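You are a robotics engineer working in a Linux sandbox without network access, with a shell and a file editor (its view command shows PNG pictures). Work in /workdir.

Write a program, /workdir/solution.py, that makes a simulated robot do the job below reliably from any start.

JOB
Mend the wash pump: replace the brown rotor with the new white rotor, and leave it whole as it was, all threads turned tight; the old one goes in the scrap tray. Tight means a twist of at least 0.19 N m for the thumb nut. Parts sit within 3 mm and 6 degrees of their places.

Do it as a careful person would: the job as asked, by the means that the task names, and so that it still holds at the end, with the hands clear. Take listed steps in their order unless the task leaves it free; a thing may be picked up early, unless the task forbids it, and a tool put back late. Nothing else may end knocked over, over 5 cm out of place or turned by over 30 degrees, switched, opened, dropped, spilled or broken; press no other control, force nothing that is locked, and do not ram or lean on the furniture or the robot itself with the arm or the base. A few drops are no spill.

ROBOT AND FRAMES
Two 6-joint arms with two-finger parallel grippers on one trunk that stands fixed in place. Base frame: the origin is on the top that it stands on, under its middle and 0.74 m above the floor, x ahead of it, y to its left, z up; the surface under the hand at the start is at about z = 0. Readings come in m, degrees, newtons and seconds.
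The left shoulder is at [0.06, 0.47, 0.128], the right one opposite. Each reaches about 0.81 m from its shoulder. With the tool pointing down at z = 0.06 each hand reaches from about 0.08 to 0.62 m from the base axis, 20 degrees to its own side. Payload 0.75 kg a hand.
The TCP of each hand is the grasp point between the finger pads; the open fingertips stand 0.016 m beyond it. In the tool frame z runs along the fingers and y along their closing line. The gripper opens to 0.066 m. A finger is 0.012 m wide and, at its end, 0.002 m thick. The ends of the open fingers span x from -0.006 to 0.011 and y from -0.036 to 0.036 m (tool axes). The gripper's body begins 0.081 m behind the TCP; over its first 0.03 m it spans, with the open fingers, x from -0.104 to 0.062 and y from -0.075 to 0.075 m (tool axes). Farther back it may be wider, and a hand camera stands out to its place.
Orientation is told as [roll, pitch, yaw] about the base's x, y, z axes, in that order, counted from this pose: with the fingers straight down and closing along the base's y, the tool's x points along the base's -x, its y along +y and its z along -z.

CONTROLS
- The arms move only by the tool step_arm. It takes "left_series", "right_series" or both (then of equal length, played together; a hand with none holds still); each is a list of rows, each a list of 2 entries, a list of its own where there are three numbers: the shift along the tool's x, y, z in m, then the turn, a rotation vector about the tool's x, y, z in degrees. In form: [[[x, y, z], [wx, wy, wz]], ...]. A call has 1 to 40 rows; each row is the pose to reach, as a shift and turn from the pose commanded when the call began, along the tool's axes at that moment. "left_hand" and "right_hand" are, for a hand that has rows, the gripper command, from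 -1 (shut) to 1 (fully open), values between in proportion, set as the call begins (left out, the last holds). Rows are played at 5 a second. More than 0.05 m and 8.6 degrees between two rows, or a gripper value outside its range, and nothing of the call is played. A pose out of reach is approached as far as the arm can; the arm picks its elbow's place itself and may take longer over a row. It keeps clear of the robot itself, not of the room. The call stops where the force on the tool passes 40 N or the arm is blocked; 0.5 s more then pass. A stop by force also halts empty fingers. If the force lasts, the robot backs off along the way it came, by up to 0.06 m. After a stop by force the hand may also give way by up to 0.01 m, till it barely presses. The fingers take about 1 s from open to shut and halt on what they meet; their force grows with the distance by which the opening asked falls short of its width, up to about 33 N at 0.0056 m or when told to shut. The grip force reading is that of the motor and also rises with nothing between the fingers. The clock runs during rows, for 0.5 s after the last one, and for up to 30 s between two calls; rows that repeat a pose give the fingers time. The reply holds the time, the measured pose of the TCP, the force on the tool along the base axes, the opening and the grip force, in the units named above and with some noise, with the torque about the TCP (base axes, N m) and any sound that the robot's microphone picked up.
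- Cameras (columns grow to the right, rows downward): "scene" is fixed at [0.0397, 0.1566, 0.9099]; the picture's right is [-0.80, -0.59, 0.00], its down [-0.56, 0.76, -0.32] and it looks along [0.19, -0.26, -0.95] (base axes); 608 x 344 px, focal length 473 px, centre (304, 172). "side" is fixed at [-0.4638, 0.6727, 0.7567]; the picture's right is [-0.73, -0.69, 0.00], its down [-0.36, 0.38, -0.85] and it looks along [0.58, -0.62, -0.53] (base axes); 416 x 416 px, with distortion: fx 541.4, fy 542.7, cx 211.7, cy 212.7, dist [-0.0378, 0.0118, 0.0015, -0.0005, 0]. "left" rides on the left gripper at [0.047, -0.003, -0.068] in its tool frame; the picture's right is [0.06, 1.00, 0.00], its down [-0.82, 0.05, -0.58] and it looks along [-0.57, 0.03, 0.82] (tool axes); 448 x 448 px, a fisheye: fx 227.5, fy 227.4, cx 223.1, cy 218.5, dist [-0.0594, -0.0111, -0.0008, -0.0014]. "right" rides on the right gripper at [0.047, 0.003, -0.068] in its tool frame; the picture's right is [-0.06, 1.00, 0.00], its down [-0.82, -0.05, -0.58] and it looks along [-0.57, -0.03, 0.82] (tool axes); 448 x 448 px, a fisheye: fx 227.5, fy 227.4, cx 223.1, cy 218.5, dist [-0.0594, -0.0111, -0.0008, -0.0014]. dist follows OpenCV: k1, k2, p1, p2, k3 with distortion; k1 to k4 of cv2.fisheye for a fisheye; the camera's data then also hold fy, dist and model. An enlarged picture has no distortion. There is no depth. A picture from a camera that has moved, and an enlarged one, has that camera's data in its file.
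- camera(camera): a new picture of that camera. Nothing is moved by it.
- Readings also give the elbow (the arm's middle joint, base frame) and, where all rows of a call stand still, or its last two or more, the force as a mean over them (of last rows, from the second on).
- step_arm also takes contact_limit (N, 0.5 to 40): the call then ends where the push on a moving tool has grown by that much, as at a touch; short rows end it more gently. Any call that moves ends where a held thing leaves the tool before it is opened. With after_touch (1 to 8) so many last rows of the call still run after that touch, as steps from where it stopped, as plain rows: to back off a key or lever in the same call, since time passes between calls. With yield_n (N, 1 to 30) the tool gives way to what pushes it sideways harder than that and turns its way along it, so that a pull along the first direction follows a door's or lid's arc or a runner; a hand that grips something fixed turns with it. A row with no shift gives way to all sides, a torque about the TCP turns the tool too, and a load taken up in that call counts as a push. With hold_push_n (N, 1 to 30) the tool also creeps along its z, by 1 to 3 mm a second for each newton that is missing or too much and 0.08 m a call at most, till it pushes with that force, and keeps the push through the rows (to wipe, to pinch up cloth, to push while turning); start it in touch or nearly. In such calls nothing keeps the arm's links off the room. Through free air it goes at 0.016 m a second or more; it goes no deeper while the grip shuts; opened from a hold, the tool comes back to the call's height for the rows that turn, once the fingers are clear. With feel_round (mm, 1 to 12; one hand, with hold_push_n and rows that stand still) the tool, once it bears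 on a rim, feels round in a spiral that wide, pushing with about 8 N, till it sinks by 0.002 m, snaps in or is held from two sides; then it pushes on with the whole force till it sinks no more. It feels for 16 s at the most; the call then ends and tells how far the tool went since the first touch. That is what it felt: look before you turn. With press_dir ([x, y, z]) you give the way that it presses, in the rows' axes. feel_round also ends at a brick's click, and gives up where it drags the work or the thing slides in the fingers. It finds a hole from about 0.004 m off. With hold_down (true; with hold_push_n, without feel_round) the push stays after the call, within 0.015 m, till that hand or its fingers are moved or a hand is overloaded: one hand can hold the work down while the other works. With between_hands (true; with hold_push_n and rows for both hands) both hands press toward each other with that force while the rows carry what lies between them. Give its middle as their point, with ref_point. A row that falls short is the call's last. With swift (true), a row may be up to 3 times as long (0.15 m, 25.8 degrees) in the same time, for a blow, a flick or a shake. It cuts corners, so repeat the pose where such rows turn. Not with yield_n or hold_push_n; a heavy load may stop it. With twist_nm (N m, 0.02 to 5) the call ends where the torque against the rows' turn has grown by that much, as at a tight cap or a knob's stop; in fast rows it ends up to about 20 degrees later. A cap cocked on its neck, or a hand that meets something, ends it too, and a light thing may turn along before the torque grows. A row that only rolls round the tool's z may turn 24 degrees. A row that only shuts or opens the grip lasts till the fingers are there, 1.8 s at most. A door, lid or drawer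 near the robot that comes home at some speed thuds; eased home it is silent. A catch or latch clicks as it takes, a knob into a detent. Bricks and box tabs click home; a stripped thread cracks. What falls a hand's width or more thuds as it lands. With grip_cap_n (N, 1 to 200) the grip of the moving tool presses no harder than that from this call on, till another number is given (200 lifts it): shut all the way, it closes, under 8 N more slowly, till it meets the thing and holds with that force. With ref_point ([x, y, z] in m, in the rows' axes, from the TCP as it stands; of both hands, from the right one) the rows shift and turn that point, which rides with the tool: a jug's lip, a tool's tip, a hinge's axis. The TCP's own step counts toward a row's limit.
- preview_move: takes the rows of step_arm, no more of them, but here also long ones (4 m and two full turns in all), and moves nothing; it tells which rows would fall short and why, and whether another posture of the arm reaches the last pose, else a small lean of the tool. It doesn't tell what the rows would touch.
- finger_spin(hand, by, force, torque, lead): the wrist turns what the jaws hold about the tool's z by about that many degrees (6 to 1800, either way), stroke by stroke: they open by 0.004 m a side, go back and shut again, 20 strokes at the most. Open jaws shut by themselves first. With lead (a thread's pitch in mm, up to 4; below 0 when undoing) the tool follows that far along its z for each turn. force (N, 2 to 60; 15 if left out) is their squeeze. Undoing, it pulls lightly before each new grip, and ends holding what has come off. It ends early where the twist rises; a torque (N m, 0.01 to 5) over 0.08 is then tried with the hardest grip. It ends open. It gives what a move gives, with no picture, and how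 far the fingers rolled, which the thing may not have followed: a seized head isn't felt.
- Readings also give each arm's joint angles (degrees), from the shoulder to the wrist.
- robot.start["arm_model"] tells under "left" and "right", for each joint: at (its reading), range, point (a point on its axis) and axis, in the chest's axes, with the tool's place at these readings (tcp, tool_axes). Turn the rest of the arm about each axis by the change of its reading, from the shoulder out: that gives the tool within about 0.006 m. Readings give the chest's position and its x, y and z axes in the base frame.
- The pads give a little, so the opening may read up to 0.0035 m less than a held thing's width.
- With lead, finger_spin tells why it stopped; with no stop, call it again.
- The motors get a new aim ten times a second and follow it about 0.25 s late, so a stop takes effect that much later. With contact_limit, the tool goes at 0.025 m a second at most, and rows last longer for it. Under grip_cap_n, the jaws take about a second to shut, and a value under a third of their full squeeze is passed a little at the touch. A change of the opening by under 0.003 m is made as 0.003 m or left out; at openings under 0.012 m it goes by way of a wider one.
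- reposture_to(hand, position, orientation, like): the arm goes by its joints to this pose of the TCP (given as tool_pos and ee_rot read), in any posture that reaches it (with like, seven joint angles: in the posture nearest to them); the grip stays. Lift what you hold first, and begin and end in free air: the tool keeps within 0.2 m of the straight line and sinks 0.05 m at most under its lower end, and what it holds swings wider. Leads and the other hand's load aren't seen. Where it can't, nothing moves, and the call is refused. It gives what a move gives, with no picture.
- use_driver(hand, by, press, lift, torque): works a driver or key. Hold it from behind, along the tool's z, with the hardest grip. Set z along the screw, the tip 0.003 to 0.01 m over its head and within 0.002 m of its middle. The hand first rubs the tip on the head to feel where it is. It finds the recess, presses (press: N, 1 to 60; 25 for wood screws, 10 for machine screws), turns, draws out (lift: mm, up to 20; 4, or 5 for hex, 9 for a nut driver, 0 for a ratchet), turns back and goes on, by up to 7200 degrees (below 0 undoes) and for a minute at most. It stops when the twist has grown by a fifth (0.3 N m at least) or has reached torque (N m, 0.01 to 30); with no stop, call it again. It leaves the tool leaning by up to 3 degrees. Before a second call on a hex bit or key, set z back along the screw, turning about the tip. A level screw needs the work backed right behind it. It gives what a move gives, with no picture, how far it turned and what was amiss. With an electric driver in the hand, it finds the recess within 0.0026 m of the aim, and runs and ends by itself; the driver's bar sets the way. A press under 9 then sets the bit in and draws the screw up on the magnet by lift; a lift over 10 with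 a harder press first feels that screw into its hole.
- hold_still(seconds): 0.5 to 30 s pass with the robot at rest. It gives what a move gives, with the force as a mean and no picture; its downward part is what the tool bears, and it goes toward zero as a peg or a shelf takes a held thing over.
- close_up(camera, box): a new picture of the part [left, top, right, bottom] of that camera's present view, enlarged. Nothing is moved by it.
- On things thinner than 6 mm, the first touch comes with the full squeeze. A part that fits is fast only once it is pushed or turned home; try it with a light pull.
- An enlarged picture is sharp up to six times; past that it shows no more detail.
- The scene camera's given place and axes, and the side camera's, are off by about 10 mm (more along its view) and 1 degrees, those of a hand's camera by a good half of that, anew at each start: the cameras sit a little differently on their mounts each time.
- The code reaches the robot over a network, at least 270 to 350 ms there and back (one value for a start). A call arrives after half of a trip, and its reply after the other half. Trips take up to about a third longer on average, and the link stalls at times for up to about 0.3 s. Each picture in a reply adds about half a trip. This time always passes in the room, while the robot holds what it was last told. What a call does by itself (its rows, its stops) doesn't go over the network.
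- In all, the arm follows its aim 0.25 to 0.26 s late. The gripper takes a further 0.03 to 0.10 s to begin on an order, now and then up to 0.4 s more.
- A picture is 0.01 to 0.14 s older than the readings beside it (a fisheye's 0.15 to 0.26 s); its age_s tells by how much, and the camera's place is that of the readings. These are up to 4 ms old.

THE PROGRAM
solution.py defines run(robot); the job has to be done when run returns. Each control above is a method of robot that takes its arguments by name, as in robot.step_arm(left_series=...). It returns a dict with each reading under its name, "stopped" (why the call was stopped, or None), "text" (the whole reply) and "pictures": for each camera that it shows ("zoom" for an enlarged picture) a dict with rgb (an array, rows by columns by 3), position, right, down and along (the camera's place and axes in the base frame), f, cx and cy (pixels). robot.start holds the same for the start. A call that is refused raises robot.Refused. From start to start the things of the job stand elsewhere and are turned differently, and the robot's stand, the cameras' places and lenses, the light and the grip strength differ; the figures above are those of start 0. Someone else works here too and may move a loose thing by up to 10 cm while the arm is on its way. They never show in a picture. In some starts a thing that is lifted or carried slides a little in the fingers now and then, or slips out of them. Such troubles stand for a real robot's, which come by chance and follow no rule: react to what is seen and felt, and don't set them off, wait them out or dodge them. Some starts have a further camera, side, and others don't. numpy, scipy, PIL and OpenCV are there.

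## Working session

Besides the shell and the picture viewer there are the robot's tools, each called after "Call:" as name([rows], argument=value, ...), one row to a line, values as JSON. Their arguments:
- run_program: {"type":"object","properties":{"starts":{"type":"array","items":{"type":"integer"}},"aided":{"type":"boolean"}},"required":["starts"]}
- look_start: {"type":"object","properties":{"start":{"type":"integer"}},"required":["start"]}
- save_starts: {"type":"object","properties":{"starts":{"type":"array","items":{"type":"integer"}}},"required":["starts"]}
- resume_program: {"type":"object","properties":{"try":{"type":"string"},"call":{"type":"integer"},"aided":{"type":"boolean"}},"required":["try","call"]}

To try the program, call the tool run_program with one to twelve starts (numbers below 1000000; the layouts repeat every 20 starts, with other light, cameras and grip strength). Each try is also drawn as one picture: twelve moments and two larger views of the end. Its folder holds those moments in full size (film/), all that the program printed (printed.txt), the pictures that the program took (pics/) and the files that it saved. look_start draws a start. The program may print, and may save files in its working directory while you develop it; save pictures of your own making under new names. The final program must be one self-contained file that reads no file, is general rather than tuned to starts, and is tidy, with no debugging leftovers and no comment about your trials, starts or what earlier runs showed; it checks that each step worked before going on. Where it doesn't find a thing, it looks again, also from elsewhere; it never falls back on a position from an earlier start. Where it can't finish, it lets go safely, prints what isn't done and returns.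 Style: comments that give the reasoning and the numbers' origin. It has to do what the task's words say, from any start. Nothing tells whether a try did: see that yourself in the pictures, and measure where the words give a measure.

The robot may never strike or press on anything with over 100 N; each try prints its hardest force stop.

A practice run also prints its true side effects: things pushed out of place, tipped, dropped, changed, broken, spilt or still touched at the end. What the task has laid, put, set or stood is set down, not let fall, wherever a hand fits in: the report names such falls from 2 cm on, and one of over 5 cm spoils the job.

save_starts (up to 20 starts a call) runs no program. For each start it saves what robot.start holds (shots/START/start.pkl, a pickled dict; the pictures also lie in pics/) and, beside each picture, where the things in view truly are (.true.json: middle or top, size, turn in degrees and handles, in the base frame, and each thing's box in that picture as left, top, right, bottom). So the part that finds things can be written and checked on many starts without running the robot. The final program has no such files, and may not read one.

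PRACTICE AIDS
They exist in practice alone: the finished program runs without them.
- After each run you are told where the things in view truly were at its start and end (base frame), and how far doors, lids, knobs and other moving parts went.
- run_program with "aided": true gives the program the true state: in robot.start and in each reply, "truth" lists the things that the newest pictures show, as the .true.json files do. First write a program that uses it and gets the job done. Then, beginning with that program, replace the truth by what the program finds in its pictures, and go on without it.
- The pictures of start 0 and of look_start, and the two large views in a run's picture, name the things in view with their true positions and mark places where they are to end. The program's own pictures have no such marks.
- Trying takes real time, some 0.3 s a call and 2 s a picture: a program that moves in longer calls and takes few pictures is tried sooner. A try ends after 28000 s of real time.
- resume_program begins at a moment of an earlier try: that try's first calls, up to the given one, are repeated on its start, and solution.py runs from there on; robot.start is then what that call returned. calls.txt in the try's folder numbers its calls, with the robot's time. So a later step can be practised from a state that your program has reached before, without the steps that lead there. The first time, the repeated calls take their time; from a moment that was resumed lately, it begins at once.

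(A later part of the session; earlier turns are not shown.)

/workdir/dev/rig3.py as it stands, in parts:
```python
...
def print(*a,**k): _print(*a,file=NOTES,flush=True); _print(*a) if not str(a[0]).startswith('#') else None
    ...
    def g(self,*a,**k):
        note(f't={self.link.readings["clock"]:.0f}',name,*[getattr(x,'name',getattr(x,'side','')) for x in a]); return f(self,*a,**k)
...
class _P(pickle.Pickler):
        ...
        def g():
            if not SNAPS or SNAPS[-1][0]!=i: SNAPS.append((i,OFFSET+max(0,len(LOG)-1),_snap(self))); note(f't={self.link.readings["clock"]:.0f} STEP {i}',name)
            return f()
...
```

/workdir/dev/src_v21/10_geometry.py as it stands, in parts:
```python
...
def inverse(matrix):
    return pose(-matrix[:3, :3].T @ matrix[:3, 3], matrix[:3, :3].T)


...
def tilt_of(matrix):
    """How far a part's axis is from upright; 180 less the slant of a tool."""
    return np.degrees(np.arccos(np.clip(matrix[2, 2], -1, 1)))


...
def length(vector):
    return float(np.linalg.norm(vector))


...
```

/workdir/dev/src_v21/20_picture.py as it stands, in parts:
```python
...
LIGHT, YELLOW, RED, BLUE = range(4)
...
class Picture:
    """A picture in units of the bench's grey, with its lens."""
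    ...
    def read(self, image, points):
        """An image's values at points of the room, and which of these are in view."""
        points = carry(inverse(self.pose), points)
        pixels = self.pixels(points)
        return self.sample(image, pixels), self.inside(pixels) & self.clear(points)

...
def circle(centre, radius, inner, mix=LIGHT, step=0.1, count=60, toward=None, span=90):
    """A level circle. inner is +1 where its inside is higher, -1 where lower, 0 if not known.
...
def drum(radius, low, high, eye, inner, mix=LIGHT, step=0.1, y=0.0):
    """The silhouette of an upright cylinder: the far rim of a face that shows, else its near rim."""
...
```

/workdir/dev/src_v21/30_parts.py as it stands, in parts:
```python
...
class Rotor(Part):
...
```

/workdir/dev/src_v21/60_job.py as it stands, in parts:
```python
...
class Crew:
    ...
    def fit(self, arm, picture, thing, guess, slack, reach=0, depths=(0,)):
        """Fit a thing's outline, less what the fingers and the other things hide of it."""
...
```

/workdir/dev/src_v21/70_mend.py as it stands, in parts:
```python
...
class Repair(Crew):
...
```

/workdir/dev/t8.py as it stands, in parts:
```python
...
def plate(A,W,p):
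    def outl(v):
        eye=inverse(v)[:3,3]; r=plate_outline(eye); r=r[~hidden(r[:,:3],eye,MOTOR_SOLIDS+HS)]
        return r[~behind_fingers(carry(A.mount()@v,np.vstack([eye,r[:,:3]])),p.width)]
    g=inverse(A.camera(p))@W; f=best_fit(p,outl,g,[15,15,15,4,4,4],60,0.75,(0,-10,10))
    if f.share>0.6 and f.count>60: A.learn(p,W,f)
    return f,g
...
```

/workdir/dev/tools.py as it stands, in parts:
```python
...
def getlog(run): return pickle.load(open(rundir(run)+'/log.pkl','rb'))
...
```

```bash
cd /workdir && grep -v "stroke\|twist" runs/021_start60/notes.txt | cut -c1-330 | sed -n '20,110p'
```

```text
#154 t=415 STEP 6 take off the housing
#154 t=415 find housing
#168 t=452 lift left housing
#174 INJECT housing top [189.68  20.88 146.8 ] 0.0
injected slip housingtop; trying again
#174 t=465 back_off left
#175 t=468 find housing
#175 t=468 identify left housing  
#182 identify housing [190.    20.37  77.53] | t1 y-0 z58 0.78/0.90 c0.86/0.93 251 | t30 y4 z60 0.48/0.36 c0.90/0.93 -82 | t39 y-9 z62 0.42/0.26 c0.83/0.73 -199 | t33 y8 z60 0.43/0.45 c0.76/0.88 -84
#195 t=554 lift left housing
#198 t=559 park left
#205 t=579 find housing
#209 t=586 STEP 7 take off the diffuser ring
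#209 t=586 find diffuser ring
#224 t=626 lift left diffuser ring
#227 t=630 park left
#234 t=650 find diffuser ring
#238 t=655 STEP 8 put the brown rotor in the scrap tray
#238 t=655 find brown rotor
#239 t=661 calibrate right
#270 t=727 lift right brown rotor
#276 INJECT brown rotor top [189.56  19.5  105.65] 0.0
injected slip brown rotortop; trying again
#276 t=740 back_off right
#278 t=745 find brown rotor
#278 t=745 identify right brown rotor  
#287 t=759 identify right brown rotor 
#294 identify brown rotor [187.78  50.33  73.89] | t81 y-173 z68 0.80/0.64 c0.87/0.64 89 | t68 y80 z9 0.46/0.20 c0.59/0.12 -73 | t108 y7 z79 0.55/0.21 c0.64/0.42 -137
#298 t=788 identify right brown rotor 
#303 t=846 identify left brown rotor 
#307 t=856 identify left brown rotor 
#311 t=873 identify right brown rotor 
#316 t=886 identify left brown rotor 
#322 t=905 identify right brown rotor 
#328 t=957 identify right brown rotor 
#330 t=963 identify right brown rotor 
#332 t=969 identify right brown rotor 
#338 t=988 identify left brown rotor 
#342 t=1004 identify right brown rotor 
#344 t=1009 identify right brown rotor 
#352 t=1032 identify right brown rotor 
#355 t=1038 identify right brown rotor 
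#357 t=1047 identify right brown rotor 
#362 t=1059 identify left brown rotor 
#366 t=1074 identify right brown rotor 
#371 t=1088 identify left brown rotor 
the brown rotor is nowhere to be seen; trying again
#374 t=1093 back_off left
#375 t=1101 find brown rotor
#376 t=1105 identify right brown rotor  
#385 t=1121 identify right brown rotor 
#392 identify brown rotor [187.68  50.25  73.8 ] | t81 y174 z68 0.82/0.69 c0.86/0.65 106 | t103 y6 z81 0.56/0.27 c0.72/0.57 -99 | t69 y80 z9 0.45/0.12 c0.60/0.22 -99
#396 t=1150 identify right brown rotor 
#401 t=1202 identify left brown rotor 
#405 t=1213 identify left brown rotor 
#408 t=1218 identify left brown rotor 
#412 t=1236 identify right brown rotor 
#420 t=1260 identify right brown rotor 
#427 identify brown rotor [225.85  57.17  14.62] | t95 y19 z18 0.67/0.07 c0.76/0.00 -226 | t117 y96 z22 0.65/0.04 c0.73/0.00 -235 | t143 y83 z34 0.47/0.03 c0.66/0.00 -266
#430 t=1314 identify right brown rotor 
#432 t=1320 identify right brown rotor 
#434 t=1324 identify right brown rotor 
#440 t=1344 identify right brown rotor 
#447 identify brown rotor [125.91  27.93   9.68] | t125 y-141 z31 0.42/0.12 c0.15/0.03 -271
#449 t=1412 identify left brown rotor 
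#453 t=1428 identify right brown rotor 
#461 t=1453 identify right brown rotor 
#467 t=1472 identify right brown rotor 
#469 t=1478 identify right brown rotor 
#471 t=1483 identify right brown rotor 
#476 t=1495 identify left brown rotor 
#479 t=1501 identify left brown rotor 
#483 t=1517 identify right brown rotor 
the brown rotor is nowhere to be seen; trying again
#486 t=1524 back_off right
#487 t=1528 find brown rotor
#487 t=1528 identify right brown rotor  
#495 t=1540 identify right brown rotor 
#502 identify brown rotor [187.78  50.35  73.76] | t81 y179 z68 0.79/0.69 c0.86/0.67 103 | t107 y7 z79 0.55/0.22 c0.69/0.45 -126 | t72 y79 z9 0.44/0.19 c0.63/0.23 -124
#506 t=1570 identify right brown rotor 
#511 t=1610 identify left brown rotor 
#515 t=1621 identify left brown rotor 
#519 t=1635 identify right brown rotor 
#524 t=1649 identify left brown rotor 
#530 t=1669 identify right brown rotor 
#537 identify brown rotor [138.37  44.59  12.79] | t80 y-95 z6 0.41/0.27 c0.50/0.01 -198
#540 t=1762 identify right brown rotor 
#542 t=1767 identify right brown rotor 
#544 t=1774 identify right brown rotor 
#550 t=1794 identify left brown rotor 
#554 t=1812 identify right brown rotor 
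```

```bash
cd /workdir && cut -c1-300 runs/021_start75/notes.txt | sed -n '1,100p'
```

```text
#-1 t=0 STEP 0 find the pump
#3 t=8 STEP 1 find the white rotor
#3 t=8 find white rotor
#4 t=8 calibrate left
#19 t=36 identify left white rotor 
#24 identify white rotor [135.35  78.21  37.94] | t0 y-0 z-0 1.00/0.95 c0.96/0.94 208
#27 t=53 STEP 2 find the scrap tray
#31 t=62 STEP 3 find bare bench for the parts
#34 t=66 STEP 4 take off the first thumb nut
#34 t=66 find first thumb nut
#49 stroke 1 10 False 90.55 [-1.15 -0.18 10.54] -0.04
#52 stroke 1 10 False 90.9 [-1.34 -0.33 11.28] -0.07
#55 stroke 1 23 False 91.74 [-1.81 -0.63 11.34] -0.03
#59 stroke 1 23 False 92.54 [-0.91 -0.4  10.34] -0.05
#62 stroke 1 23 False 93.78 [-1.35 -0.46 10.08] -0.02
#65 stroke 1 23 False 94.33 [-0.74 -0.75 10.55] -0.05
#68 stroke 1 23 False 95.07 [-0.75 -0.24 10.7 ] -0.06
#71 stroke 1 23 False 95.59 [-0.66 -0.42 11.06] -0.04
#74 stroke 1 23 False 95.9 [-0.57 -0.48 11.06] -0.03
#77 stroke 1 23 False 95.88 [ 0.31 -0.64 12.1 ] -0.04
#78 PLAN {('first thumb nut', 1): np.str_('top'), ('white rotor', 0): np.str_('top'), ('brown rotor', 0): np.str_('top')}
#78 t=202 lift left first thumb nut
#84 INJECT first thumb nut top [281.06 147.11 129.4 ] 0.0
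injected slip first thumb nuttop; trying again
#84 t=213 back_off left
#86 t=218 find first thumb nut
#86 t=218 identify left first thumb nut  
#94 t=231 identify left first thumb nut 
#97 t=241 identify left first thumb nut 
#102 identify first thumb nut [208.17 107.49  23.04] | t114 y153 z26 0.55/0.48 c0.40/0.20 -98 | t62 y86 z15 0.50/0.50 c0.44/0.24 -92
#104 t=262 calibrate right
#123 t=302 identify right first thumb nut 
#131 t=328 identify left first thumb nut 
#134 t=358 identify left first thumb nut 
#140 identify first thumb nut [211.22 133.92  16.65] | t65 y92 z13 0.50/0.50 c0.57/0.37 -66 | t107 y82 z17 0.47/0.53 c0.58/0.42 -54
#142 t=381 identify right first thumb nut 
#151 t=410 identify right first thumb nut 
#155 t=417 identify right first thumb nut 
#160 t=430 identify right first thumb nut 
#165 identify first thumb nut [ 344.82 -181.8     7.91] | t144 y-66 z14 0.44/0.32 c0.97/1.00 -66
#165 t=443 identify right first thumb nut 
#167 t=448 identify right first thumb nut 
#174 t=468 identify left first thumb nut 
#179 identify first thumb nut [210.91  54.08  14.54] | t120 y117 z19 0.55/0.55 c0.33/0.26 -87 | t59 y86 z9 0.53/0.54 c0.32/0.12 -115
#185 t=505 identify left first thumb nut 
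#192 identify first thumb nut [205.31 488.45  13.17] | t93 y-82 z14 0.76/0.97 c0.97/0.75 131 | t92 y-170 z14 0.71/0.58 c0.94/0.25 5 | t173 y180 z23 0.63/0.50 c0.86/0.69 3 | t35 y-178 z5 0.58/0.37 c0.97/0.73 -28
#196 t=537 plan_righting left first thumb nut
#209 t=583 lift left first thumb nut
the first thumb nut does not come free; trying again
#213 t=589 back_off left
#215 STOP step_arm stopped in row 9 (left hand): the arm was blocked (arm near the robot's body); the commanded pose is now the measured one
the left arm was stopped: stopped in row 9 (left hand): the arm was blocked (arm near the robot's body); the commanded pose is now the measured one; trying again
#215 t=594 back_off left
#217 STOP step_arm stopped in row 2 (left hand): the arm was blocked (hand on the robot's body); the commanded pose is now the measured one
the left arm was stopped: stopped in row 2 (left hand): the arm was blocked (hand on the robot's body); the commanded pose is now the measured one; trying again
#217 t=597 back_off left
#219 t=602 find first thumb nut
#226 t=614 identify left first thumb nut 
#229 t=649 identify left first thumb nut 
#234 identify first thumb nut [211.7   93.52  17.42] | t108 y90 z20 0.65/0.31 c0.56/0.25 -102 | t65 y85 z16 0.54/0.31 c0.54/0.42 -98
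#236 t=673 identify right first thumb nut 
#245 t=700 identify right first thumb nut 
#249 t=713 identify left first thumb nut 
#254 t=757 identify right first thumb nut 
#260 t=770 identify right first thumb nut 
#263 t=776 identify right first thumb nut 
#268 identify first thumb nut [ 343.76 -180.51   15.17] | t127 y-82 z20 0.42/0.35 c1.00/1.00 -61
#268 t=794 identify right first thumb nut 
#276 t=820 identify right first thumb nut 
#284 t=840 identify left first thumb nut 
#289 identify first thumb nut [216.79 114.87   3.44] | t51 y84 z-2 0.48/0.43 c0.45/0.61 -70 | t127 y94 z11 0.49/0.45 c0.39/0.39 -104
#294 t=873 identify left first thumb nut 
#300 identify first thumb nut [217.94  54.43   1.76] | t51 y84 z-3 0.51/0.53 c0.40/0.22 -97 | t129 y96 z11 0.52/0.53 c0.17/0.21 -127
#302 t=896 identify right first thumb nut 
#310 t=915 identify left first thumb nut 
the first thumb nut is nowhere to be seen; trying again
#312 t=921 back_off left
#313 t=924 find first thumb nut
#317 t=946 identify left first thumb nut 
#322 identify first thumb nut [196.9  487.95  12.38] | t84 y-108 z12 0.91/0.94 c0.85/0.78 113 | t86 y11 z7 0.64/0.66 c0.62/0.57 8 | t124 y-53 z15 0.46/0.49 c0.84/0.86 -28
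#325 t=960 plan_righting left first thumb nut
#332 t=985 lift left first thumb nut
#334 t=987 park left
#345 t=1023 find first thumb nut
#348 t=1026 identify left first thumb nut 
#353 identify first thumb nut [246.58 257.86   8.97] | t0 y0 z1 0.98/0.74 c1.00/0.84 143 | t180 y-179 z18 0.49/0.45 c0.98/1.00 -20 | t90 y-143 z11 0.44/0.40 c1.00/0.97 -34 | t141 y32 z20 0.41/0.39 c1.00/0.93 -55
#356 t=1044 STEP 5 take off the second thumb nut
#356 t=1044 find second thumb nut
#373 stroke 1 10 False 90.71 [-0.73 -0.46 11.97] -0.04
#376 stroke 1 10 False 91.29 [ 0.01 -0.37 12.27] -0.06
#379 stroke 1 23 False 92.33 [-0.19 -0.19 12.52] -0.04
#382 stroke 1 23 False 92.77 [-0.16 -0.61 12.99] -0.07
#385 stroke 1 23 False 94.0 [-0.15 -0.41 11.66] -0.08
#388 stroke 1 23 False 94.88 [ 0.45  0.11 11.95] -0.05
#391 stroke 1 23 False 95.45 [-0.48 -0.32 12.71] -0.09
#394 stroke 1 23 False 96.11 [-0.33 -0.1  12.74] -0.04
#397 stroke 1 23 False 95.8 [-0.76 -0.39 13.25] 0.01
#398 t=1174 lift left second thumb nut
#401 t=1178 park left
#410 t=1204 find second thumb nut
```

View /workdir/runs/021_start60/film.png

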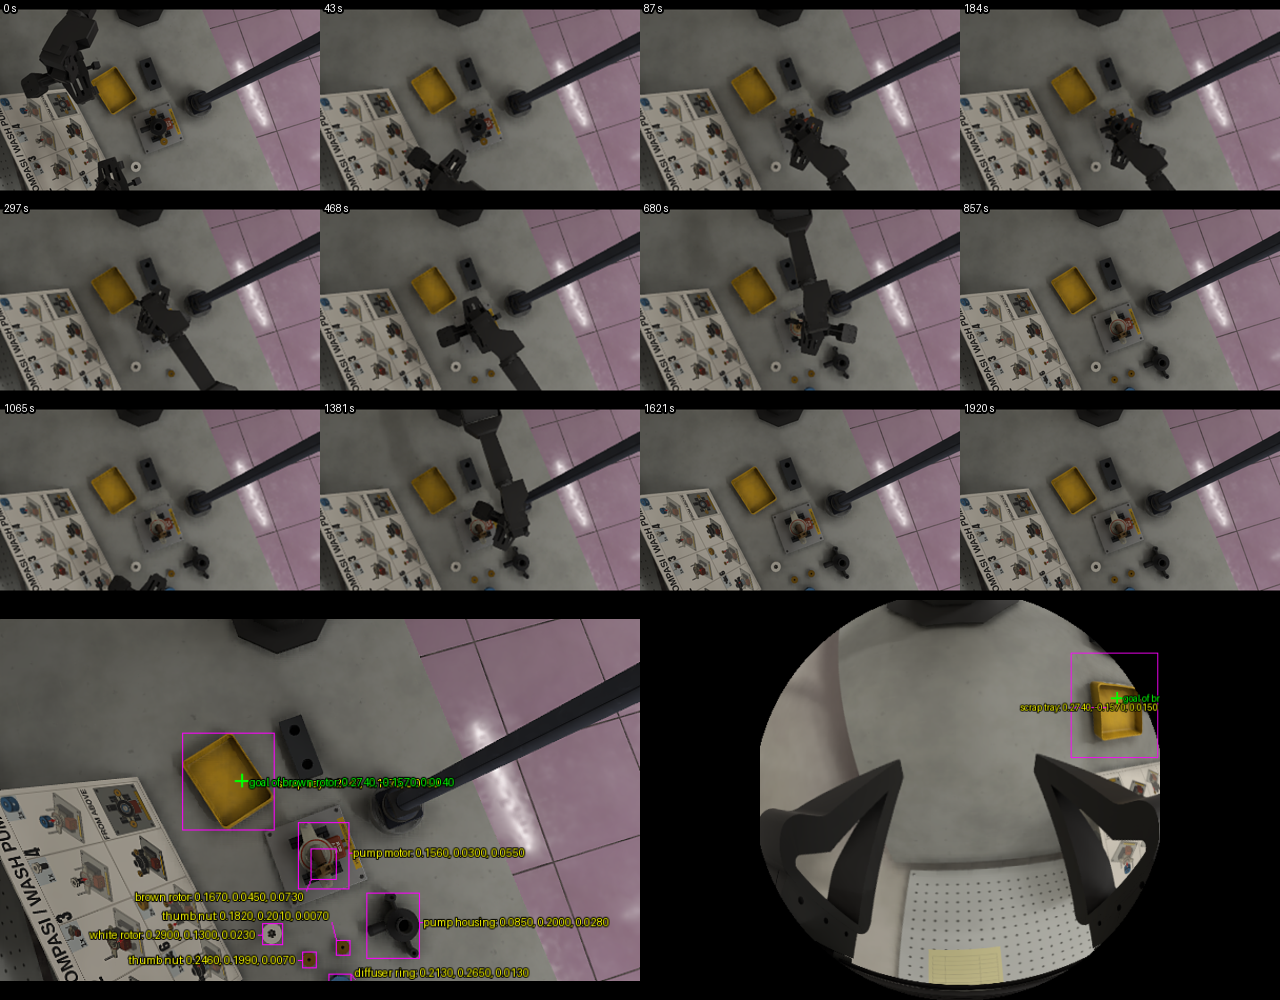

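```bash
cd /workdir && cat dev/lf.py dev/vf.py dev/job.py && python dev/lf.py /workdir/runs/021_start60 289 299; sed -n 289,300p runs/021_start60/calls.txt | cut -c1-120
```

```text
# list fits
exec(open('/workdir/dev/tools.py').read())
LOG=getlog(sys.argv[1]); a,b=int(sys.argv[2]),int(sys.argv[3])
for n in range(a,min(b,len(LOG))):
    note=LOG[n][2].get('note')
    if note:
        for f in sorted(note['fits'],key=lambda f:-f['share'])[:1]:
            if len(sys.argv)>4 and sys.argv[4] not in f['name']: continue
            print(n,note['side'][0],f['name'][:16].ljust(16),'H' if f['held'] else ' ',f"{f['share']:.2f} {len(f['rows']):3d}",six(inverse(f['plate'])@f['pose']),'  d',gap(f['pose'],f['guess']))
# vf.py RUNDIR COLS SIZE n...  : pictures with their fits
exec(open('/workdir/dev/tools.py').read())
from types import SimpleNamespace as NS
LOG=getlog(sys.argv[1]); cols=int(sys.argv[2]); size=int(sys.argv[3]); I=[]
for n in sys.argv[4:]:
    n=int(n); note=LOG[n][2].get('note')
    p=logpic(LOG,n,note['side'] if note else 'scene'); fits=[NS(**f) for f in note['fits']] if note else []
    fits=sorted(fits,key=lambda f:-f.share)[:1]
    I.append(draw(p,fits,k=size/max(p.size),tag=f'{n} '+' '.join(f'{f.name[:12]} {f.share:.2f}' for f in fits)))
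sheet(I,cols)
exec(open('/workdir/dev/tools.py').read())
import io,zlib,base64
from types import SimpleNamespace as NS
def restore(run,step):
    S,F=pickle.load(open(rundir(run)+'/snaps.pkl','rb')); i,call,text=[s for s in S if s[0]==step][0]
    LOG=getlog(run); job=Repair(NS(start=LOG[0][2]))
    class U(pickle.Unpickler):
        def persistent_load(s,i): return job.link if i=='link' else None if i=='none' else globals()[i]
    job.__dict__.update(U(io.BytesIO(zlib.decompress(base64.b64decode(text)))).load())
    job.link.readings=[r for _,_,r in LOG[:call-S[0][1]+1] if 'left_tool_pos' in r][-1]
    return job,LOG
def benchmap(job,k=3):
    b=job.bench; im=np.zeros(b.bare.shape+(3,),np.uint8); im[b.bare]=(120,120,120); im[b.clutter]=(0,0,200); im[b.heights>0]=(0,140,255)
    for t in b.known():
        d=distances(carry(inverse(t.pose),GRID.reshape(-1,3)+[0,0,t.solids[0][5]+1]),t.solids).reshape(b.bare.shape); im[d<0]=(255,100,0)
    return cv2.resize(im[::-1,::-1],None,fx=k,fy=k,interpolation=cv2.INTER_NEAREST)
291 r brown rotor        0.80 154 [   0.66   -7.11   68.08    4.07 -114.79 -133.88]   d [-2.36 -0.13  3.64 -6.21 -0.34 -3.35]
294 r brown rotor        0.64 130 [  -1.41   -7.7    67.33    3.77 -113.33 -135.3 ]   d [-2.07 -0.59 -0.75  1.31  0.12 -0.23]
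296 r plate              0.99 289 [ 0.02  0.05 -0.17 -0.06 -0.06  0.06]   d [ 0.02  0.05 -0.17 -0.06 -0.06  0.06]
297 r motor              0.94 230 [ 0.01  0.48 -0.02 -0.01 -0.    0.19]   d [-0.04 -0.03 -0.01 -0.   -0.    0.02]
298 r brown rotor        0.39 123 [  -1.04   -6.33   66.2     4.15 -114.7  -133.96]   d [ 0.38  1.37 -1.13 -1.23 -0.15  0.26]
289 771.6 s step_arm
290 771.9 s camera
291 772.6 s close_up
292 780.4 s step_arm
293 783.4 s step_arm
294 783.8 s close_up
295 788.2 s step_arm
296 788.5 s close_up
297 789.2 s close_up
298 789.8 s close_up
299 815.8 s step_arm
300 816.9 s step_arm
```

```bash
cd /workdir && python dev/vf.py /workdir/runs/021_start60 3 420 291 294 298 389 392 396 && python dev/lf.py /workdir/runs/021_start60 386 397; python dev/lf.py /workdir/runs/021_start60 497 507
```

```text
389 r brown rotor        0.82 153 [   0.52   -7.2    68.03    5.99 -115.72 -135.  ]   d [-2.49 -0.11  3.6  -6.07 -2.21 -3.81]
392 r brown rotor        0.69 121 [  -2.53   -7.46   64.91    6.22 -114.92 -135.46]   d [-3.05 -0.26 -3.11  0.58  0.01  0.23]
394 r plate              0.99 288 [ 0.23 -0.07 -0.13 -0.04  0.    0.06]   d [ 0.23 -0.07 -0.13 -0.04  0.    0.06]
395 r motor              0.93 226 [ 0.    0.51 -0.02 -0.02  0.    0.22]   d [-0.06 -0.02  0.01  0.    0.    0.05]
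396 r brown rotor        0.39 112 [  -1.02   -6.19   66.07    6.08 -115.83 -134.85]   d [ 1.51  1.28  1.16 -0.69 -0.03 -0.16]
499 r brown rotor        0.79 156 [   0.62   -7.09   67.95    5.2  -115.31 -134.61]   d [-2.33 -0.22  3.49 -6.08 -1.45 -3.65]
502 r brown rotor        0.69 129 [  -1.6    -7.39   66.77    5.22 -113.91 -135.77]   d [-2.22 -0.3  -1.18  1.17  0.05  0.04]
504 r plate              0.99 288 [ 0.16  0.23 -0.09 -0.02 -0.06  0.07]   d [ 0.16  0.23 -0.09 -0.02 -0.06  0.07]
505 r motor              0.93 229 [ 0.08  0.59 -0.01 -0.02  0.    0.17]   d [-0.04  0.06  0.    0.   -0.    0.01]
506 r brown rotor        0.35 122 [  -1.07   -6.19   66.12    5.4  -115.42 -134.44]   d [ 0.53  1.2  -0.65 -1.3  -0.12  0.08]
```

View /workdir/pics/m.png

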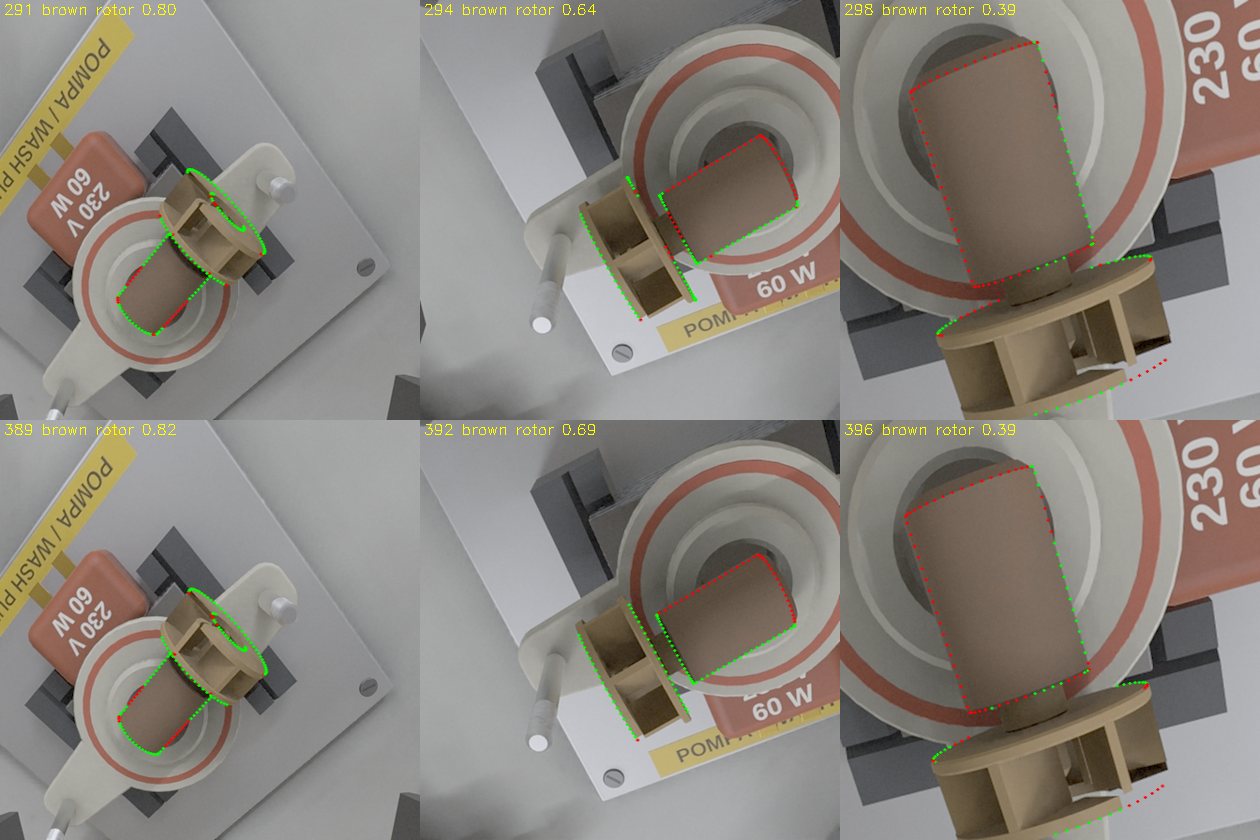

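```bash
cd /workdir && cat dev/tools.py dev/t30.py dev/t27.py
```

```text
import json,glob,os,sys,pickle
for f in sorted(glob.glob('/workdir/src/*.py')): exec(compile(open(f).read(),f,'exec'))
np.set_printoptions(precision=2,suppress=True,linewidth=200)
def rundir(run): return glob.glob(f'/workdir/runs/{int(run):03d}_*')[0] if not str(run).startswith('/') else run
def raw(run,n):
    f=glob.glob(f'{rundir(run)}/pics/{n}*.png')[0][:-4]
    d=json.load(open(f+'.json')); d={k:(np.array(v) if isinstance(v,list) else v) for k,v in d.items()}
    d['rgb']=cv2.imread(f+'.png')[:,:,::-1].copy(); return d
def load(run,n,cam='left'): return Picture(raw(run,n),bench_grey(raw(run,'000_'+cam)['rgb']))
def draw(pic,fits=(),k=1,tag='',outl=()):
    im=np.clip(np.sqrt(np.maximum(pic.rgb,0))*170,0,255).astype(np.uint8)[:,:,::-1]; im=cv2.resize(im,None,fx=k,fy=k,interpolation=cv2.INTER_CUBIC)
    def dot(u,c): 
        if np.abs(u).max()<1e4: cv2.circle(im,tuple(np.rint(((u+0.5)*k-0.5)*16).astype(int)),14,c,-1,cv2.LINE_AA,4)
    for f in fits:
        if not hasattr(f,'rows'): continue
        for u,m in zip(pic.pixels(carry(f.view,f.rows[:,:3])),f.matched): dot(u,(0,255,0) if m else (0,0,255))
    for v,P in outl:
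        for u in pic.pixels(carry(v,np.array(P)[:,:3])): dot(u,(255,255,0))
    cv2.putText(im,str(tag),(3,14),0,0.5,(0,255,255),1); return im
def sheet(I,cols=4,out='/workdir/pics/m.png'):
    H=max(i.shape[0] for i in I); W=max(i.shape[1] for i in I)
    I=[np.pad(i,((0,H-i.shape[0]),(0,W-i.shape[1]),(0,0))) for i in I]
    while len(I)%cols: I.append(I[0]*0)
    cv2.imwrite(out,np.vstack([np.hstack(I[i:i+cols]) for i in range(0,len(I),cols)]))
def six(T): return np.r_[T[:3,3],turn_vector(T)]
def getlog(run): return pickle.load(open(rundir(run)+'/log.pkl','rb'))
def logpic(LOG,n,cam='left'):
    r=LOG[n][2]['pictures']; d=r.get('zoom') or r.get(cam) or list(r.values())[0]
    return Picture(d,bench_grey(LOG[0][2]['pictures'][cam]['rgb']))
def notepic(LOG,n):
    note=LOG[n][2]['note']; p=logpic(LOG,n,note['side']); p.camera=note['camera']; p.note=note; p.n=n; return p
def rect(p,c,z,half=36,k=11):
    g=np.arange(-half*k,half*k)/k; X,Y=np.meshgrid(g,g)
    P=np.stack([c[0]-Y,c[1]-X,0*X+z],-1); u=p.pixels(carry(inverse(p.camera),P.reshape(-1,3))).reshape(X.shape+(2,))
    im=np.clip(np.sqrt(np.maximum(p.sample(p.rgb,u),0))*170,0,255).astype(np.uint8)[:,:,::-1].copy()
    for r in range(5,half+1,5):
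        for a in range(0,360,90):
            cv2.ellipse(im,(half*k,half*k),(r*k,r*k),0,a-4,a+4,(0,255,0),1)
    cv2.putText(im,f'{p.n} z{z}',(3,14),0,0.5,(0,255,255),1); return im
from scipy.optimize import least_squares
def fitcirc(pics,c,r,z,inner,mix=0,step=0.05,solids=(),side=0,span=90,fixz=False,tag='',fixc=False):
    x=np.array([c[0],c[1],r,z],float); x0=x.copy()
    for spread in (6,4,2.5,1.5):
        obs=[]
        for p in pics:
            eye=p.camera[:3,3]-[x[0],x[1],0]
            rows=circle(np.array([0,0,x[3]]),x[2],inner,mix,step,90,None if not side else side*eye,span)
            rows=rows[~hidden(rows[:,:3],eye,solids)]
            if len(rows)<5: continue
            v=inverse(p.camera)@pose((x[0],x[1],0)); u,nn=in_picture(p,rows,v); ok=p.inside(u,4)
            if ok.sum()<5: continue
            g,f=nearest_edges(p,rows[ok],u[ok],nn[ok],spread)
            obs.append((p,unit(rows[ok][f][:,:3]*[1,1,0]),(u[ok]+g[:,None]*nn[ok])[f],nn[ok][f]))
        def res(y): return np.concatenate([((p.pixels(carry(inverse(p.camera),d*y[2]+[y[0],y[1],y[3]]))-t)*nn).sum(1) for p,d,t,nn in obs]+[[1000*fixz*(y[3]-z)],1000*fixc*(y[:2]-x0[:2])])
        s=least_squares(res,x,loss='cauchy',f_scale=max(0.7,spread/2)); x=s.x
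    print(f'{tag:22s} c {x[:2]} r {x[2]:.2f} z {x[3]:.2f}  n {len(s.fun)} med {np.median(np.abs(s.fun)):.2f}'); return x
# replay every two-view identification of the newer runs with the present code
exec(open('/workdir/dev/t27.py').read())
import re,time
from multiprocessing import Pool
cv2.setNumThreads(1)
def cases():
    for d in sorted(glob.glob('/workdir/runs/01[89]_*')+glob.glob('/workdir/runs/02*_*')):
        if not os.path.exists(d+'/notes.txt'): continue
        step=0; seeded=False
        for l in open(d+'/notes.txt'):
            m=re.match(r'#(\d+) t=\d+ STEP (\d+)',l)
            if m: step=int(m[2])
            m=re.match(r'#(\d+) t=\d+ identify (left|right) .*?( +)$',l)
            if m: seeded=len(m[3])>1
            m=re.match(r'#(\d+) identify (.*?) \[(.*?)\] \| (.*)',l)
            if m and step>1 and not seeded: yield d,step,int(m[1]),m[2],np.array(m[3].split(),float),m[4]
def pic(LOG,n):
    note=LOG[n][2]['note']; p=Picture(list(LOG[n][2]['pictures'].values())[0],note['grey']); p.pose=note['camera']; p.hand=(note['mount'],note['width']); p.note=note; return p
def arm_of(p): return NS(mount=lambda:p.note['mount'],width=p.note['width'],held=None)
def one(c):
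    d,step,n,name,place,old=c; t=time.process_time()
    LOG=getlog(d); m=max(k for k in range(n) if LOG[k][0]=='close_up')
    job,_=replay(d,step,m-2); part=[p for p in job.bench.things if p.name==name][0]; part.pose=None
    S=job.spots(pic(LOG,m-1),part); z=pic(LOG,m); mid=carry(z.pose,z.rays(z.size/2.)*100)-z.pose[:3,3]
    if not len(S): return f'{d[-11:]} {n} no spot',[]
    s=S[np.argmax(unit(S-z.pose[:3,3])@unit(mid))]
    F=job.candidates(arm_of(z),z,part,likely_poses(z,part,s,np.unique([0,s[2]-part.heart]))); z2=pic(LOG,n)
    G=job.judge(arm_of(z2),z2,part,[f.pose for f in F]); P=sorted(zip(F,G),key=lambda p:-p[0].worth-p[1].worth)
    ok=bool(P) and P[0][0].worth+P[0][1].worth>=0 and P[0][1].count>=20
    out=f"{d[-11:]:11s} {n} {name[:10]:10s} {'YES' if ok else 'no '} {time.process_time()-t:2.0f}s "+' | '.join(f"t{tilt_of(a.pose):3.0f}/{tilt_of(b.pose):3.0f} {a.share:.2f}/{b.share:.2f} n{a.count}/{b.count} c{a.colour:.2f}/{b.colour:.2f} {a.worth+b.worth:3.0f}" for a,b in P[:2])+'   OLD '+old.split('|')[0]
    return out,[draw(z,[p[0] for p in P[:1]],k=K/z.size[0],tag=f'{d[-2:]} {n} {ok}'),draw(z2,[p[1] for p in P[:1]],k=K/z2.size[0])]
if __name__=='__main__':
    C=[c for c in cases() if len(sys.argv)<2 or any(re.search(a,f'{c[0]} {c[2]} ') for a in sys.argv[1:])]; K=200 if len(C)>8 else 400; I=[]
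    for o,im in Pool(2).imap(one,C): print(o,flush=True); I+=im
    sheet(I,10 if len(C)>8 else 4)
exec(open('/workdir/dev/job.py').read())
def replay(run,step,upto):
    """state at a step, with the surveys and part fits of the log applied up to a call"""
    job,LOG=restore(run,step); job.left.held_width=job.right.held_width=0
    S,_=pickle.load(open(rundir(run)+'/snaps.pkl','rb')); first=[s for s in S if s[0]==step][0][1]
    things={t.name:t for t in job.bench.things}
    for n in range(first+1,upto+1):
        name,k,r=LOG[n]; note=r.get('note')
        if 'left_tool_pos' in r: job.link.readings=r
        if note and name=='camera': last=n
        if note:
            F=[f for f in note['fits'] if f['name']!='plate']
            if F:
                f=max(F,key=lambda f:f['share']*len(f['rows']))
                if f['share']>0.5: things[f['name']].pose=f['pose']
            if name=='camera' and LOG[n+1][0]!='close_up':
                p=Picture(list(r['pictures'].values())[0],note['grey']); p.pose=note['camera']; p.hand=(note['mount'],note['width']); job.bench.survey(p)
    return job,LOG
def rooms(job,arm,tool,width=None,load=None):
    b=job.bench; w=width or arm.width
    o={t.name:Bench.room(NS(heights=0*b.heights-999,known=lambda ig:[t]),arm,tool,w,(),load) for t in b.known([arm.held])}
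    o['map']=Bench.room(NS(heights=b.heights,known=lambda ig:[]),arm,tool,w,(),load)
    return {k:round(v,1) for k,v in o.items() if v<30}
def note(*a): pass
```

```bash
cd /workdir && cat > dev/t31.py <<'EOF'
# refit every logged sighting of a rotor with other mixes for the stem
exec(open('/workdir/dev/t27.py').read())
from multiprocessing import Pool
cv2.setNumThreads(1)
NAME=sys.argv[1]
def variant(inner,mix,step):
    def edges(self,eye):
        i,m=(1,LIGHT) if "white" in self.tints else (0,YELLOW)
        rows=[drum(9.5,0.3,27.5,eye,inner,mix,step)]
        for z,shows in ((45.8,eye[2]>46),(32.2,eye[2]<32)):
            rows.append(circle((0,0,z),17,i,m,0.04,64,-eye if shows else eye,110 if shows else 60))
        if eye[2]>46: rows.append(circle((0,0,45.8),7.4,-1,LIGHT,0.08,44,eye,120))
        return np.vstack(rows)
    return edges
VAR=[(-1,LIGHT,0.08),(0,BLUE,0.05),(0,YELLOW,0.04),(-1,BLUE,0.05)]
def one(d):
    LOG=getlog(d); out=[]
    job=Repair(NS(start=LOG[0][2])); part=[p for p in job.bench.things if p.name==NAME][0]
    for n,(name,k,r) in enumerate(LOG):
        note=r.get('note')
        if not note: continue
        F=[f for f in note['fits'] if f['name']==NAME]
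        if not F: continue
        f=max(F,key=lambda f:f['share']*len(f['rows']))
        if len(F)>1 and f['share']<0.6: continue
        p=Picture(list(r['pictures'].values())[0],note['grey']); p.pose=note['camera']; p.hand=(note['mount'],note['width'])
        arm=NS(mount=lambda:note['mount'],width=note['width'],held=None); job.plate.pose=f['plate']; job.motor.pose=f['plate']
        res=[]
        for v in VAR:
            Rotor.edges=variant(*v); g=job.fit(arm,p,part,f['pose'],[3,3,3,3,3,3]); res.append(g.share)
        loc=six(inverse(f['plate'])@f['pose'])
        out.append((d[-11:],n,'H' if f['held'] else 'S' if length(loc[:2])<2 else 'T' if loc[1]<-100 else 'B',round(tilt_of(f['pose'])),round(f['share'],2),np.array(res)))
    return out
if __name__=='__main__':
    D=[d for d in sorted(glob.glob('/workdir/runs/02[01]_*')) if os.path.exists(d+'/log.pkl')]
    R=[x for o in Pool(2).imap(one,D) for x in o]
    for x in R:
        if x[3]>20 and x[2]!='H' or x[5].min()<0.6: print(*x)
    for key in 'HSTB':
        for fallen in (0,1):
            A=np.array([x[5] for x in R if x[2]==key and (x[3]>20)==fallen and x[5].max()>0.5])
            if len(A): print(key,fallen,len(A),A.mean(0),A.min(0))
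EOF
OMP_NUM_THREADS=1 timeout 570 python dev/t31.py "brown rotor"
```

```text
020_start40 339 B 0 0.13 [0.16 0.16 0.16 0.16]
020_start40 376 B 77 0.85 [0.83 0.85 0.85 0.85]
020_start40 378 B 77 0.79 [0.82 0.86 0.86 0.86]
020_start40 380 B 77 0.75 [0.73 0.72 0.72 0.72]
020_start40 386 B 77 0.74 [0.73 0.73 0.72 0.73]
020_start40 392 B 77 0.75 [0.72 0.72 0.72 0.72]
020_start42 411 H 2 0.84 [0.84 0.83 0.83 0.54]
020_start45 246 H 1 0.79 [0.79 0.79 0.79 0.48]
020_start47 292 T 77 0.74 [0.74 0.77 0.75 0.77]
020_start47 294 T 76 0.76 [0.76 0.74 0.69 0.74]
020_start47 296 T 77 0.6 [0.6  0.58 0.58 0.58]
020_start47 305 T 76 0.78 [0.78 0.79 0.76 0.79]
020_start51 293 B 77 0.75 [0.77 0.79 0.69 0.78]
020_start51 295 B 77 0.6 [0.57 0.64 0.61 0.64]
020_start51 303 B 77 0.57 [0.57 0.62 0.61 0.62]
020_start51 311 B 77 0.58 [0.53 0.63 0.61 0.63]
020_start54 389 H 2 0.72 [0.72 0.7  0.7  0.46]
020_start55 324 H 2 0.8 [0.8  0.8  0.8  0.49]
021_start60 291 B 81 0.8 [0.79 0.88 0.84 0.85]
021_start60 294 B 80 0.64 [0.66 0.69 0.6  0.67]
021_start60 298 B 81 0.39 [0.39 0.51 0.47 0.5 ]
021_start60 389 B 81 0.82 [0.8  0.88 0.84 0.86]
021_start60 392 B 81 0.69 [0.72 0.63 0.64 0.58]
021_start60 396 B 81 0.39 [0.39 0.49 0.46 0.54]
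021_start60 424 B 116 0.64 [0.74 0.76 0.76 0.55]
021_start60 447 B 127 0.12 [0.14 0.13 0.15 0.12]
021_start60 499 B 81 0.79 [0.8  0.85 0.76 0.84]
021_start60 502 B 80 0.69 [0.67 0.66 0.56 0.62]
021_start60 506 B 81 0.35 [0.36 0.51 0.48 0.48]
021_start60 537 B 86 0.27 [0.28 0.23 0.23 0.23]
021_start62 291 B 28 0.7 [0.69 0.74 0.71 0.74]
021_start62 293 B 28 0.73 [0.73 0.79 0.79 0.79]
021_start62 297 B 27 0.57 [0.54 0.59 0.56 0.59]
021_start62 303 B 28 0.74 [0.74 0.74 0.74 0.74]
021_start63 419 H 2 0.76 [0.74 0.74 0.74 0.57]
021_start65 250 H 2 0.81 [0.8  0.81 0.81 0.51]
021_start67 303 B 77 0.84 [0.84 0.82 0.82 0.82]
021_start67 305 B 76 0.8 [0.85 0.86 0.86 0.86]
021_start67 307 B 77 0.71 [0.71 0.74 0.73 0.7 ]
021_start67 319 B 76 0.8 [0.8  0.8  0.8  0.79]
021_start69 289 B 180 0.74 [0.74 0.87 0.99 0.61]
021_start69 291 B 180 0.72 [0.87 0.88 0.88 0.7 ]
021_start69 293 B 180 0.7 [0.7  0.95 0.96 0.47]
021_start69 304 B 179 0.66 [0.65 0.74 0.76 0.61]
021_start69 310 H 179 0.61 [0.6  0.66 0.65 0.37]
021_start69 313 H 113 0.65 [0.65 0.37 0.39 0.27]
021_start69 328 T 78 0.76 [0.75 0.75 0.75 0.76]
021_start69 331 T 76 0.77 [0.81 0.81 0.81 0.81]
021_start69 334 T 76 0.67 [0.64 0.66 0.59 0.62]
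021_start69 343 T 76 0.78 [0.78 0.79 0.79 0.79]
021_start70 279 T 180 0.65 [0.65 0.81 0.84 0.48]
021_start70 282 T 180 0.8 [0.79 0.97 0.97 0.39]
021_start70 284 T 180 0.64 [0.64 0.78 0.8  0.48]
021_start70 293 T 180 0.52 [0.52 0.55 0.55 0.47]
021_start70 299 H 180 0.45 [0.45 0.38 0.38 0.37]
021_start70 300 H 180 0.46 [0.45 0.39 0.4  0.35]
021_start70 302 H 102 0.45 [0.44 0.43 0.43 0.39]
021_start70 303 H 103 0.51 [0.48 0.44 0.46 0.43]
021_start70 318 T 77 0.79 [0.79 0.82 0.76 0.76]
021_start70 320 T 75 0.61 [0.59 0.61 0.59 0.61]
021_start70 322 T 76 0.64 [0.64 0.59 0.55 0.62]
021_start70 332 T 77 0.72 [0.72 0.72 0.71 0.72]
021_start70 355 T 77 0.71 [0.72 0.63 0.61 0.63]
021_start70 359 T 76 0.54 [0.51 0.57 0.54 0.52]
021_start70 368 T 76 0.65 [0.64 0.63 0.63 0.63]
021_start70 389 T 76 0.83 [0.83 0.8  0.79 0.75]
021_start70 391 T 77 0.68 [0.71 0.7  0.68 0.7 ]
021_start70 393 T 76 0.7 [0.69 0.58 0.62 0.54]
021_start70 403 T 76 0.78 [0.77 0.77 0.77 0.77]
021_start72 269 B 1 0.17 [0.16 0.15 0.15 0.14]
021_start72 286 B 77 0.73 [0.7  0.68 0.68 0.62]
021_start72 289 B 76 0.82 [0.8  0.78 0.79 0.78]
021_start72 294 B 76 0.63 [0.62 0.62 0.6  0.62]
021_start72 304 B 76 0.75 [0.71 0.71 0.7  0.7 ]
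021_start72 317 H 26 0.48 [0.47 0.49 0.49 0.46]
021_start72 318 H 24 0.57 [0.54 0.55 0.55 0.51]
021_start72 336 T 76 0.77 [0.77 0.84 0.83 0.84]
021_start72 342 T 76 0.61 [0.6  0.65 0.66 0.65]
021_start72 355 T 75 0.78 [0.78 0.78 0.78 0.78]
021_start74 278 H 2 0.78 [0.78 0.76 0.75 0.45]
021_start75 529 H 2 0.81 [0.81 0.81 0.81 0.56]
H 0 55 [0.76 0.79 0.77 0.72] [0.65 0.68 0.63 0.45]
H 1 12 [0.75 0.73 0.72 0.67] [0.54 0.37 0.39 0.27]
S 0 52 [0.81 0.81 0.81 0.81] [0.69 0.69 0.69 0.69]
T 0 32 [0.86 0.85 0.85 0.85] [0.75 0.76 0.76 0.75]
T 1 26 [0.7  0.72 0.71 0.66] [0.51 0.55 0.54 0.39]
B 0 5 [0.8 0.8 0.8 0.8] [0.76 0.76 0.76 0.76]
B 1 35 [0.69 0.73 0.72 0.69] [0.36 0.49 0.46 0.47]
```

```bash
cd /workdir && sed -e 's/^VAR=.*/VAR=[(-1,LIGHT,0.08,0.1),(-1,LIGHT,0.08,0.25),(0,BLUE,0.05,0.25),(0,BLUE,0.05,0.35)] if "brown" in NAME else [(-1,LIGHT,0.08,0.1),(-1,LIGHT,0.08,0.17),(-1,LIGHT,0.08,0.25)]/' -e 's/Rotor.edges=variant(\*v);/Rotor.edges=variant(*v[:3]); Rotor.rough=v[3];/' -e "s/if x\[3\]>20 and x\[2\]!='H' or x\[5\].min()<0.6/if x[5].min()<0.62/" dev/t31.py > dev/t32.py && OMP_NUM_THREADS=1 timeout 280 python dev/t32.py "brown rotor"; OMP_NUM_THREADS=1 timeout 280 python dev/t32.py "white rotor"
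```

```text
020_start40 339 B 0 0.13 [0.16 0.21 0.21 0.23]
020_start47 296 T 77 0.6 [0.6  0.73 0.66 0.69]
020_start51 295 B 77 0.6 [0.57 0.74 0.7  0.71]
020_start51 303 B 77 0.57 [0.57 0.72 0.69 0.74]
020_start51 311 B 77 0.58 [0.53 0.72 0.72 0.74]
021_start60 298 B 81 0.39 [0.39 0.41 0.6  0.62]
021_start60 396 B 81 0.39 [0.39 0.42 0.61 0.67]
021_start60 447 B 127 0.12 [0.14 0.11 0.15 0.2 ]
021_start60 506 B 81 0.35 [0.36 0.39 0.56 0.61]
021_start60 537 B 86 0.27 [0.28 0.28 0.23 0.28]
021_start62 297 B 27 0.57 [0.54 0.7  0.73 0.74]
021_start69 310 H 179 0.61 [0.6  0.68 0.72 0.75]
021_start69 313 H 113 0.65 [0.65 0.72 0.49 0.52]
021_start70 293 T 180 0.52 [0.52 0.62 0.67 0.68]
021_start70 299 H 180 0.45 [0.45 0.57 0.51 0.55]
021_start70 300 H 180 0.46 [0.45 0.57 0.51 0.55]
021_start70 302 H 102 0.45 [0.44 0.55 0.54 0.58]
021_start70 303 H 103 0.51 [0.48 0.55 0.53 0.58]
021_start70 320 T 75 0.61 [0.59 0.59 0.62 0.7 ]
021_start70 359 T 76 0.54 [0.51 0.67 0.67 0.71]
021_start72 269 B 1 0.17 [0.16 0.16 0.15 0.16]
021_start72 294 B 76 0.63 [0.62 0.71 0.7  0.72]
021_start72 317 H 26 0.48 [0.47 0.63 0.59 0.66]
021_start72 318 H 24 0.57 [0.54 0.62 0.65 0.65]
021_start72 342 T 76 0.61 [0.6  0.73 0.8  0.84]
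H 0 55 [0.76 0.82 0.85 0.86] [0.65 0.72 0.77 0.79]
H 1 17 [0.66 0.72 0.7  0.72] [0.44 0.55 0.49 0.52]
S 0 52 [0.81 0.85 0.85 0.86] [0.69 0.75 0.75 0.76]
T 0 32 [0.86 0.87 0.87 0.88] [0.75 0.75 0.76 0.77]
T 1 26 [0.7  0.75 0.76 0.78] [0.51 0.59 0.62 0.63]
B 0 5 [0.8  0.82 0.82 0.83] [0.76 0.78 0.78 0.8 ]
B 1 35 [0.69 0.74 0.77 0.8 ] [0.36 0.39 0.56 0.61]
020_start41 338 T 0 0.3 [0.3 0.3 0.3]
020_start41 356 B 1 0.27 [0.42 0.42 0.42]
020_start41 372 T 0 0.31 [0.32 0.32 0.32]
020_start41 411 S 1 0.27 [0.25 0.25 0.25]
020_start41 427 T 1 0.36 [0.34 0.34 0.34]
020_start41 459 B 0 0.2 [0.39 0.39 0.39]
020_start41 472 B 85 0.25 [0.28 0.28 0.28]
020_start41 488 T 0 0.28 [0.31 0.31 0.31]
020_start41 498 B 1 0.26 [0.62 0.62 0.5 ]
020_start41 509 B 1 0.31 [0.34 0.34 0.34]
020_start41 518 B 86 0.55 [0.53 0.53 0.55]
020_start41 526 T 1 0.3 [0.33 0.33 0.33]
020_start45 294 B 1 0.03 [0.02 0.03 0.03]
020_start45 299 B 1 0.03 [0.01 0.01 0.02]
020_start47 364 T 1 0.03 [0.02 0.02 0.03]
020_start47 369 T 1 0.0 [0. 0. 0.]
021_start61 352 H 38 0.46 [0.43 0.46 0.56]
021_start61 353 H 38 0.48 [0.46 0.52 0.56]
021_start61 357 H 1 0.47 [0.46 0.46 0.54]
021_start61 358 H 1 0.47 [0.48 0.48 0.6 ]
021_start61 360 H 3 0.58 [0.55 0.59 0.64]
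021_start69 442 H 0 0.65 [0.59 0.64 0.7 ]
021_start72 389 B 1 0.04 [0.03 0.04 0.06]
021_start72 394 B 1 0.02 [0.01 0.01 0.01]
021_start75 581 B 0 0.0 [0. 0. 0.]
021_start75 586 B 0 0.0 [0. 0. 0.]
H 0 96 [0.81 0.83 0.88] [0.46 0.46 0.54]
H 1 3 [0.58 0.62 0.67] [0.43 0.46 0.56]
S 0 18 [0.99 0.99 1.  ] [0.98 0.98 0.99]
T 0 89 [0.93 0.94 0.94] [0.74 0.75 0.81]
T 1 4 [0.85 0.86 0.9 ] [0.67 0.68 0.76]
B 0 81 [0.95 0.96 0.96] [0.62 0.62 0.5 ]
B 1 4 [0.72 0.76 0.79] [0.53 0.53 0.55]
```

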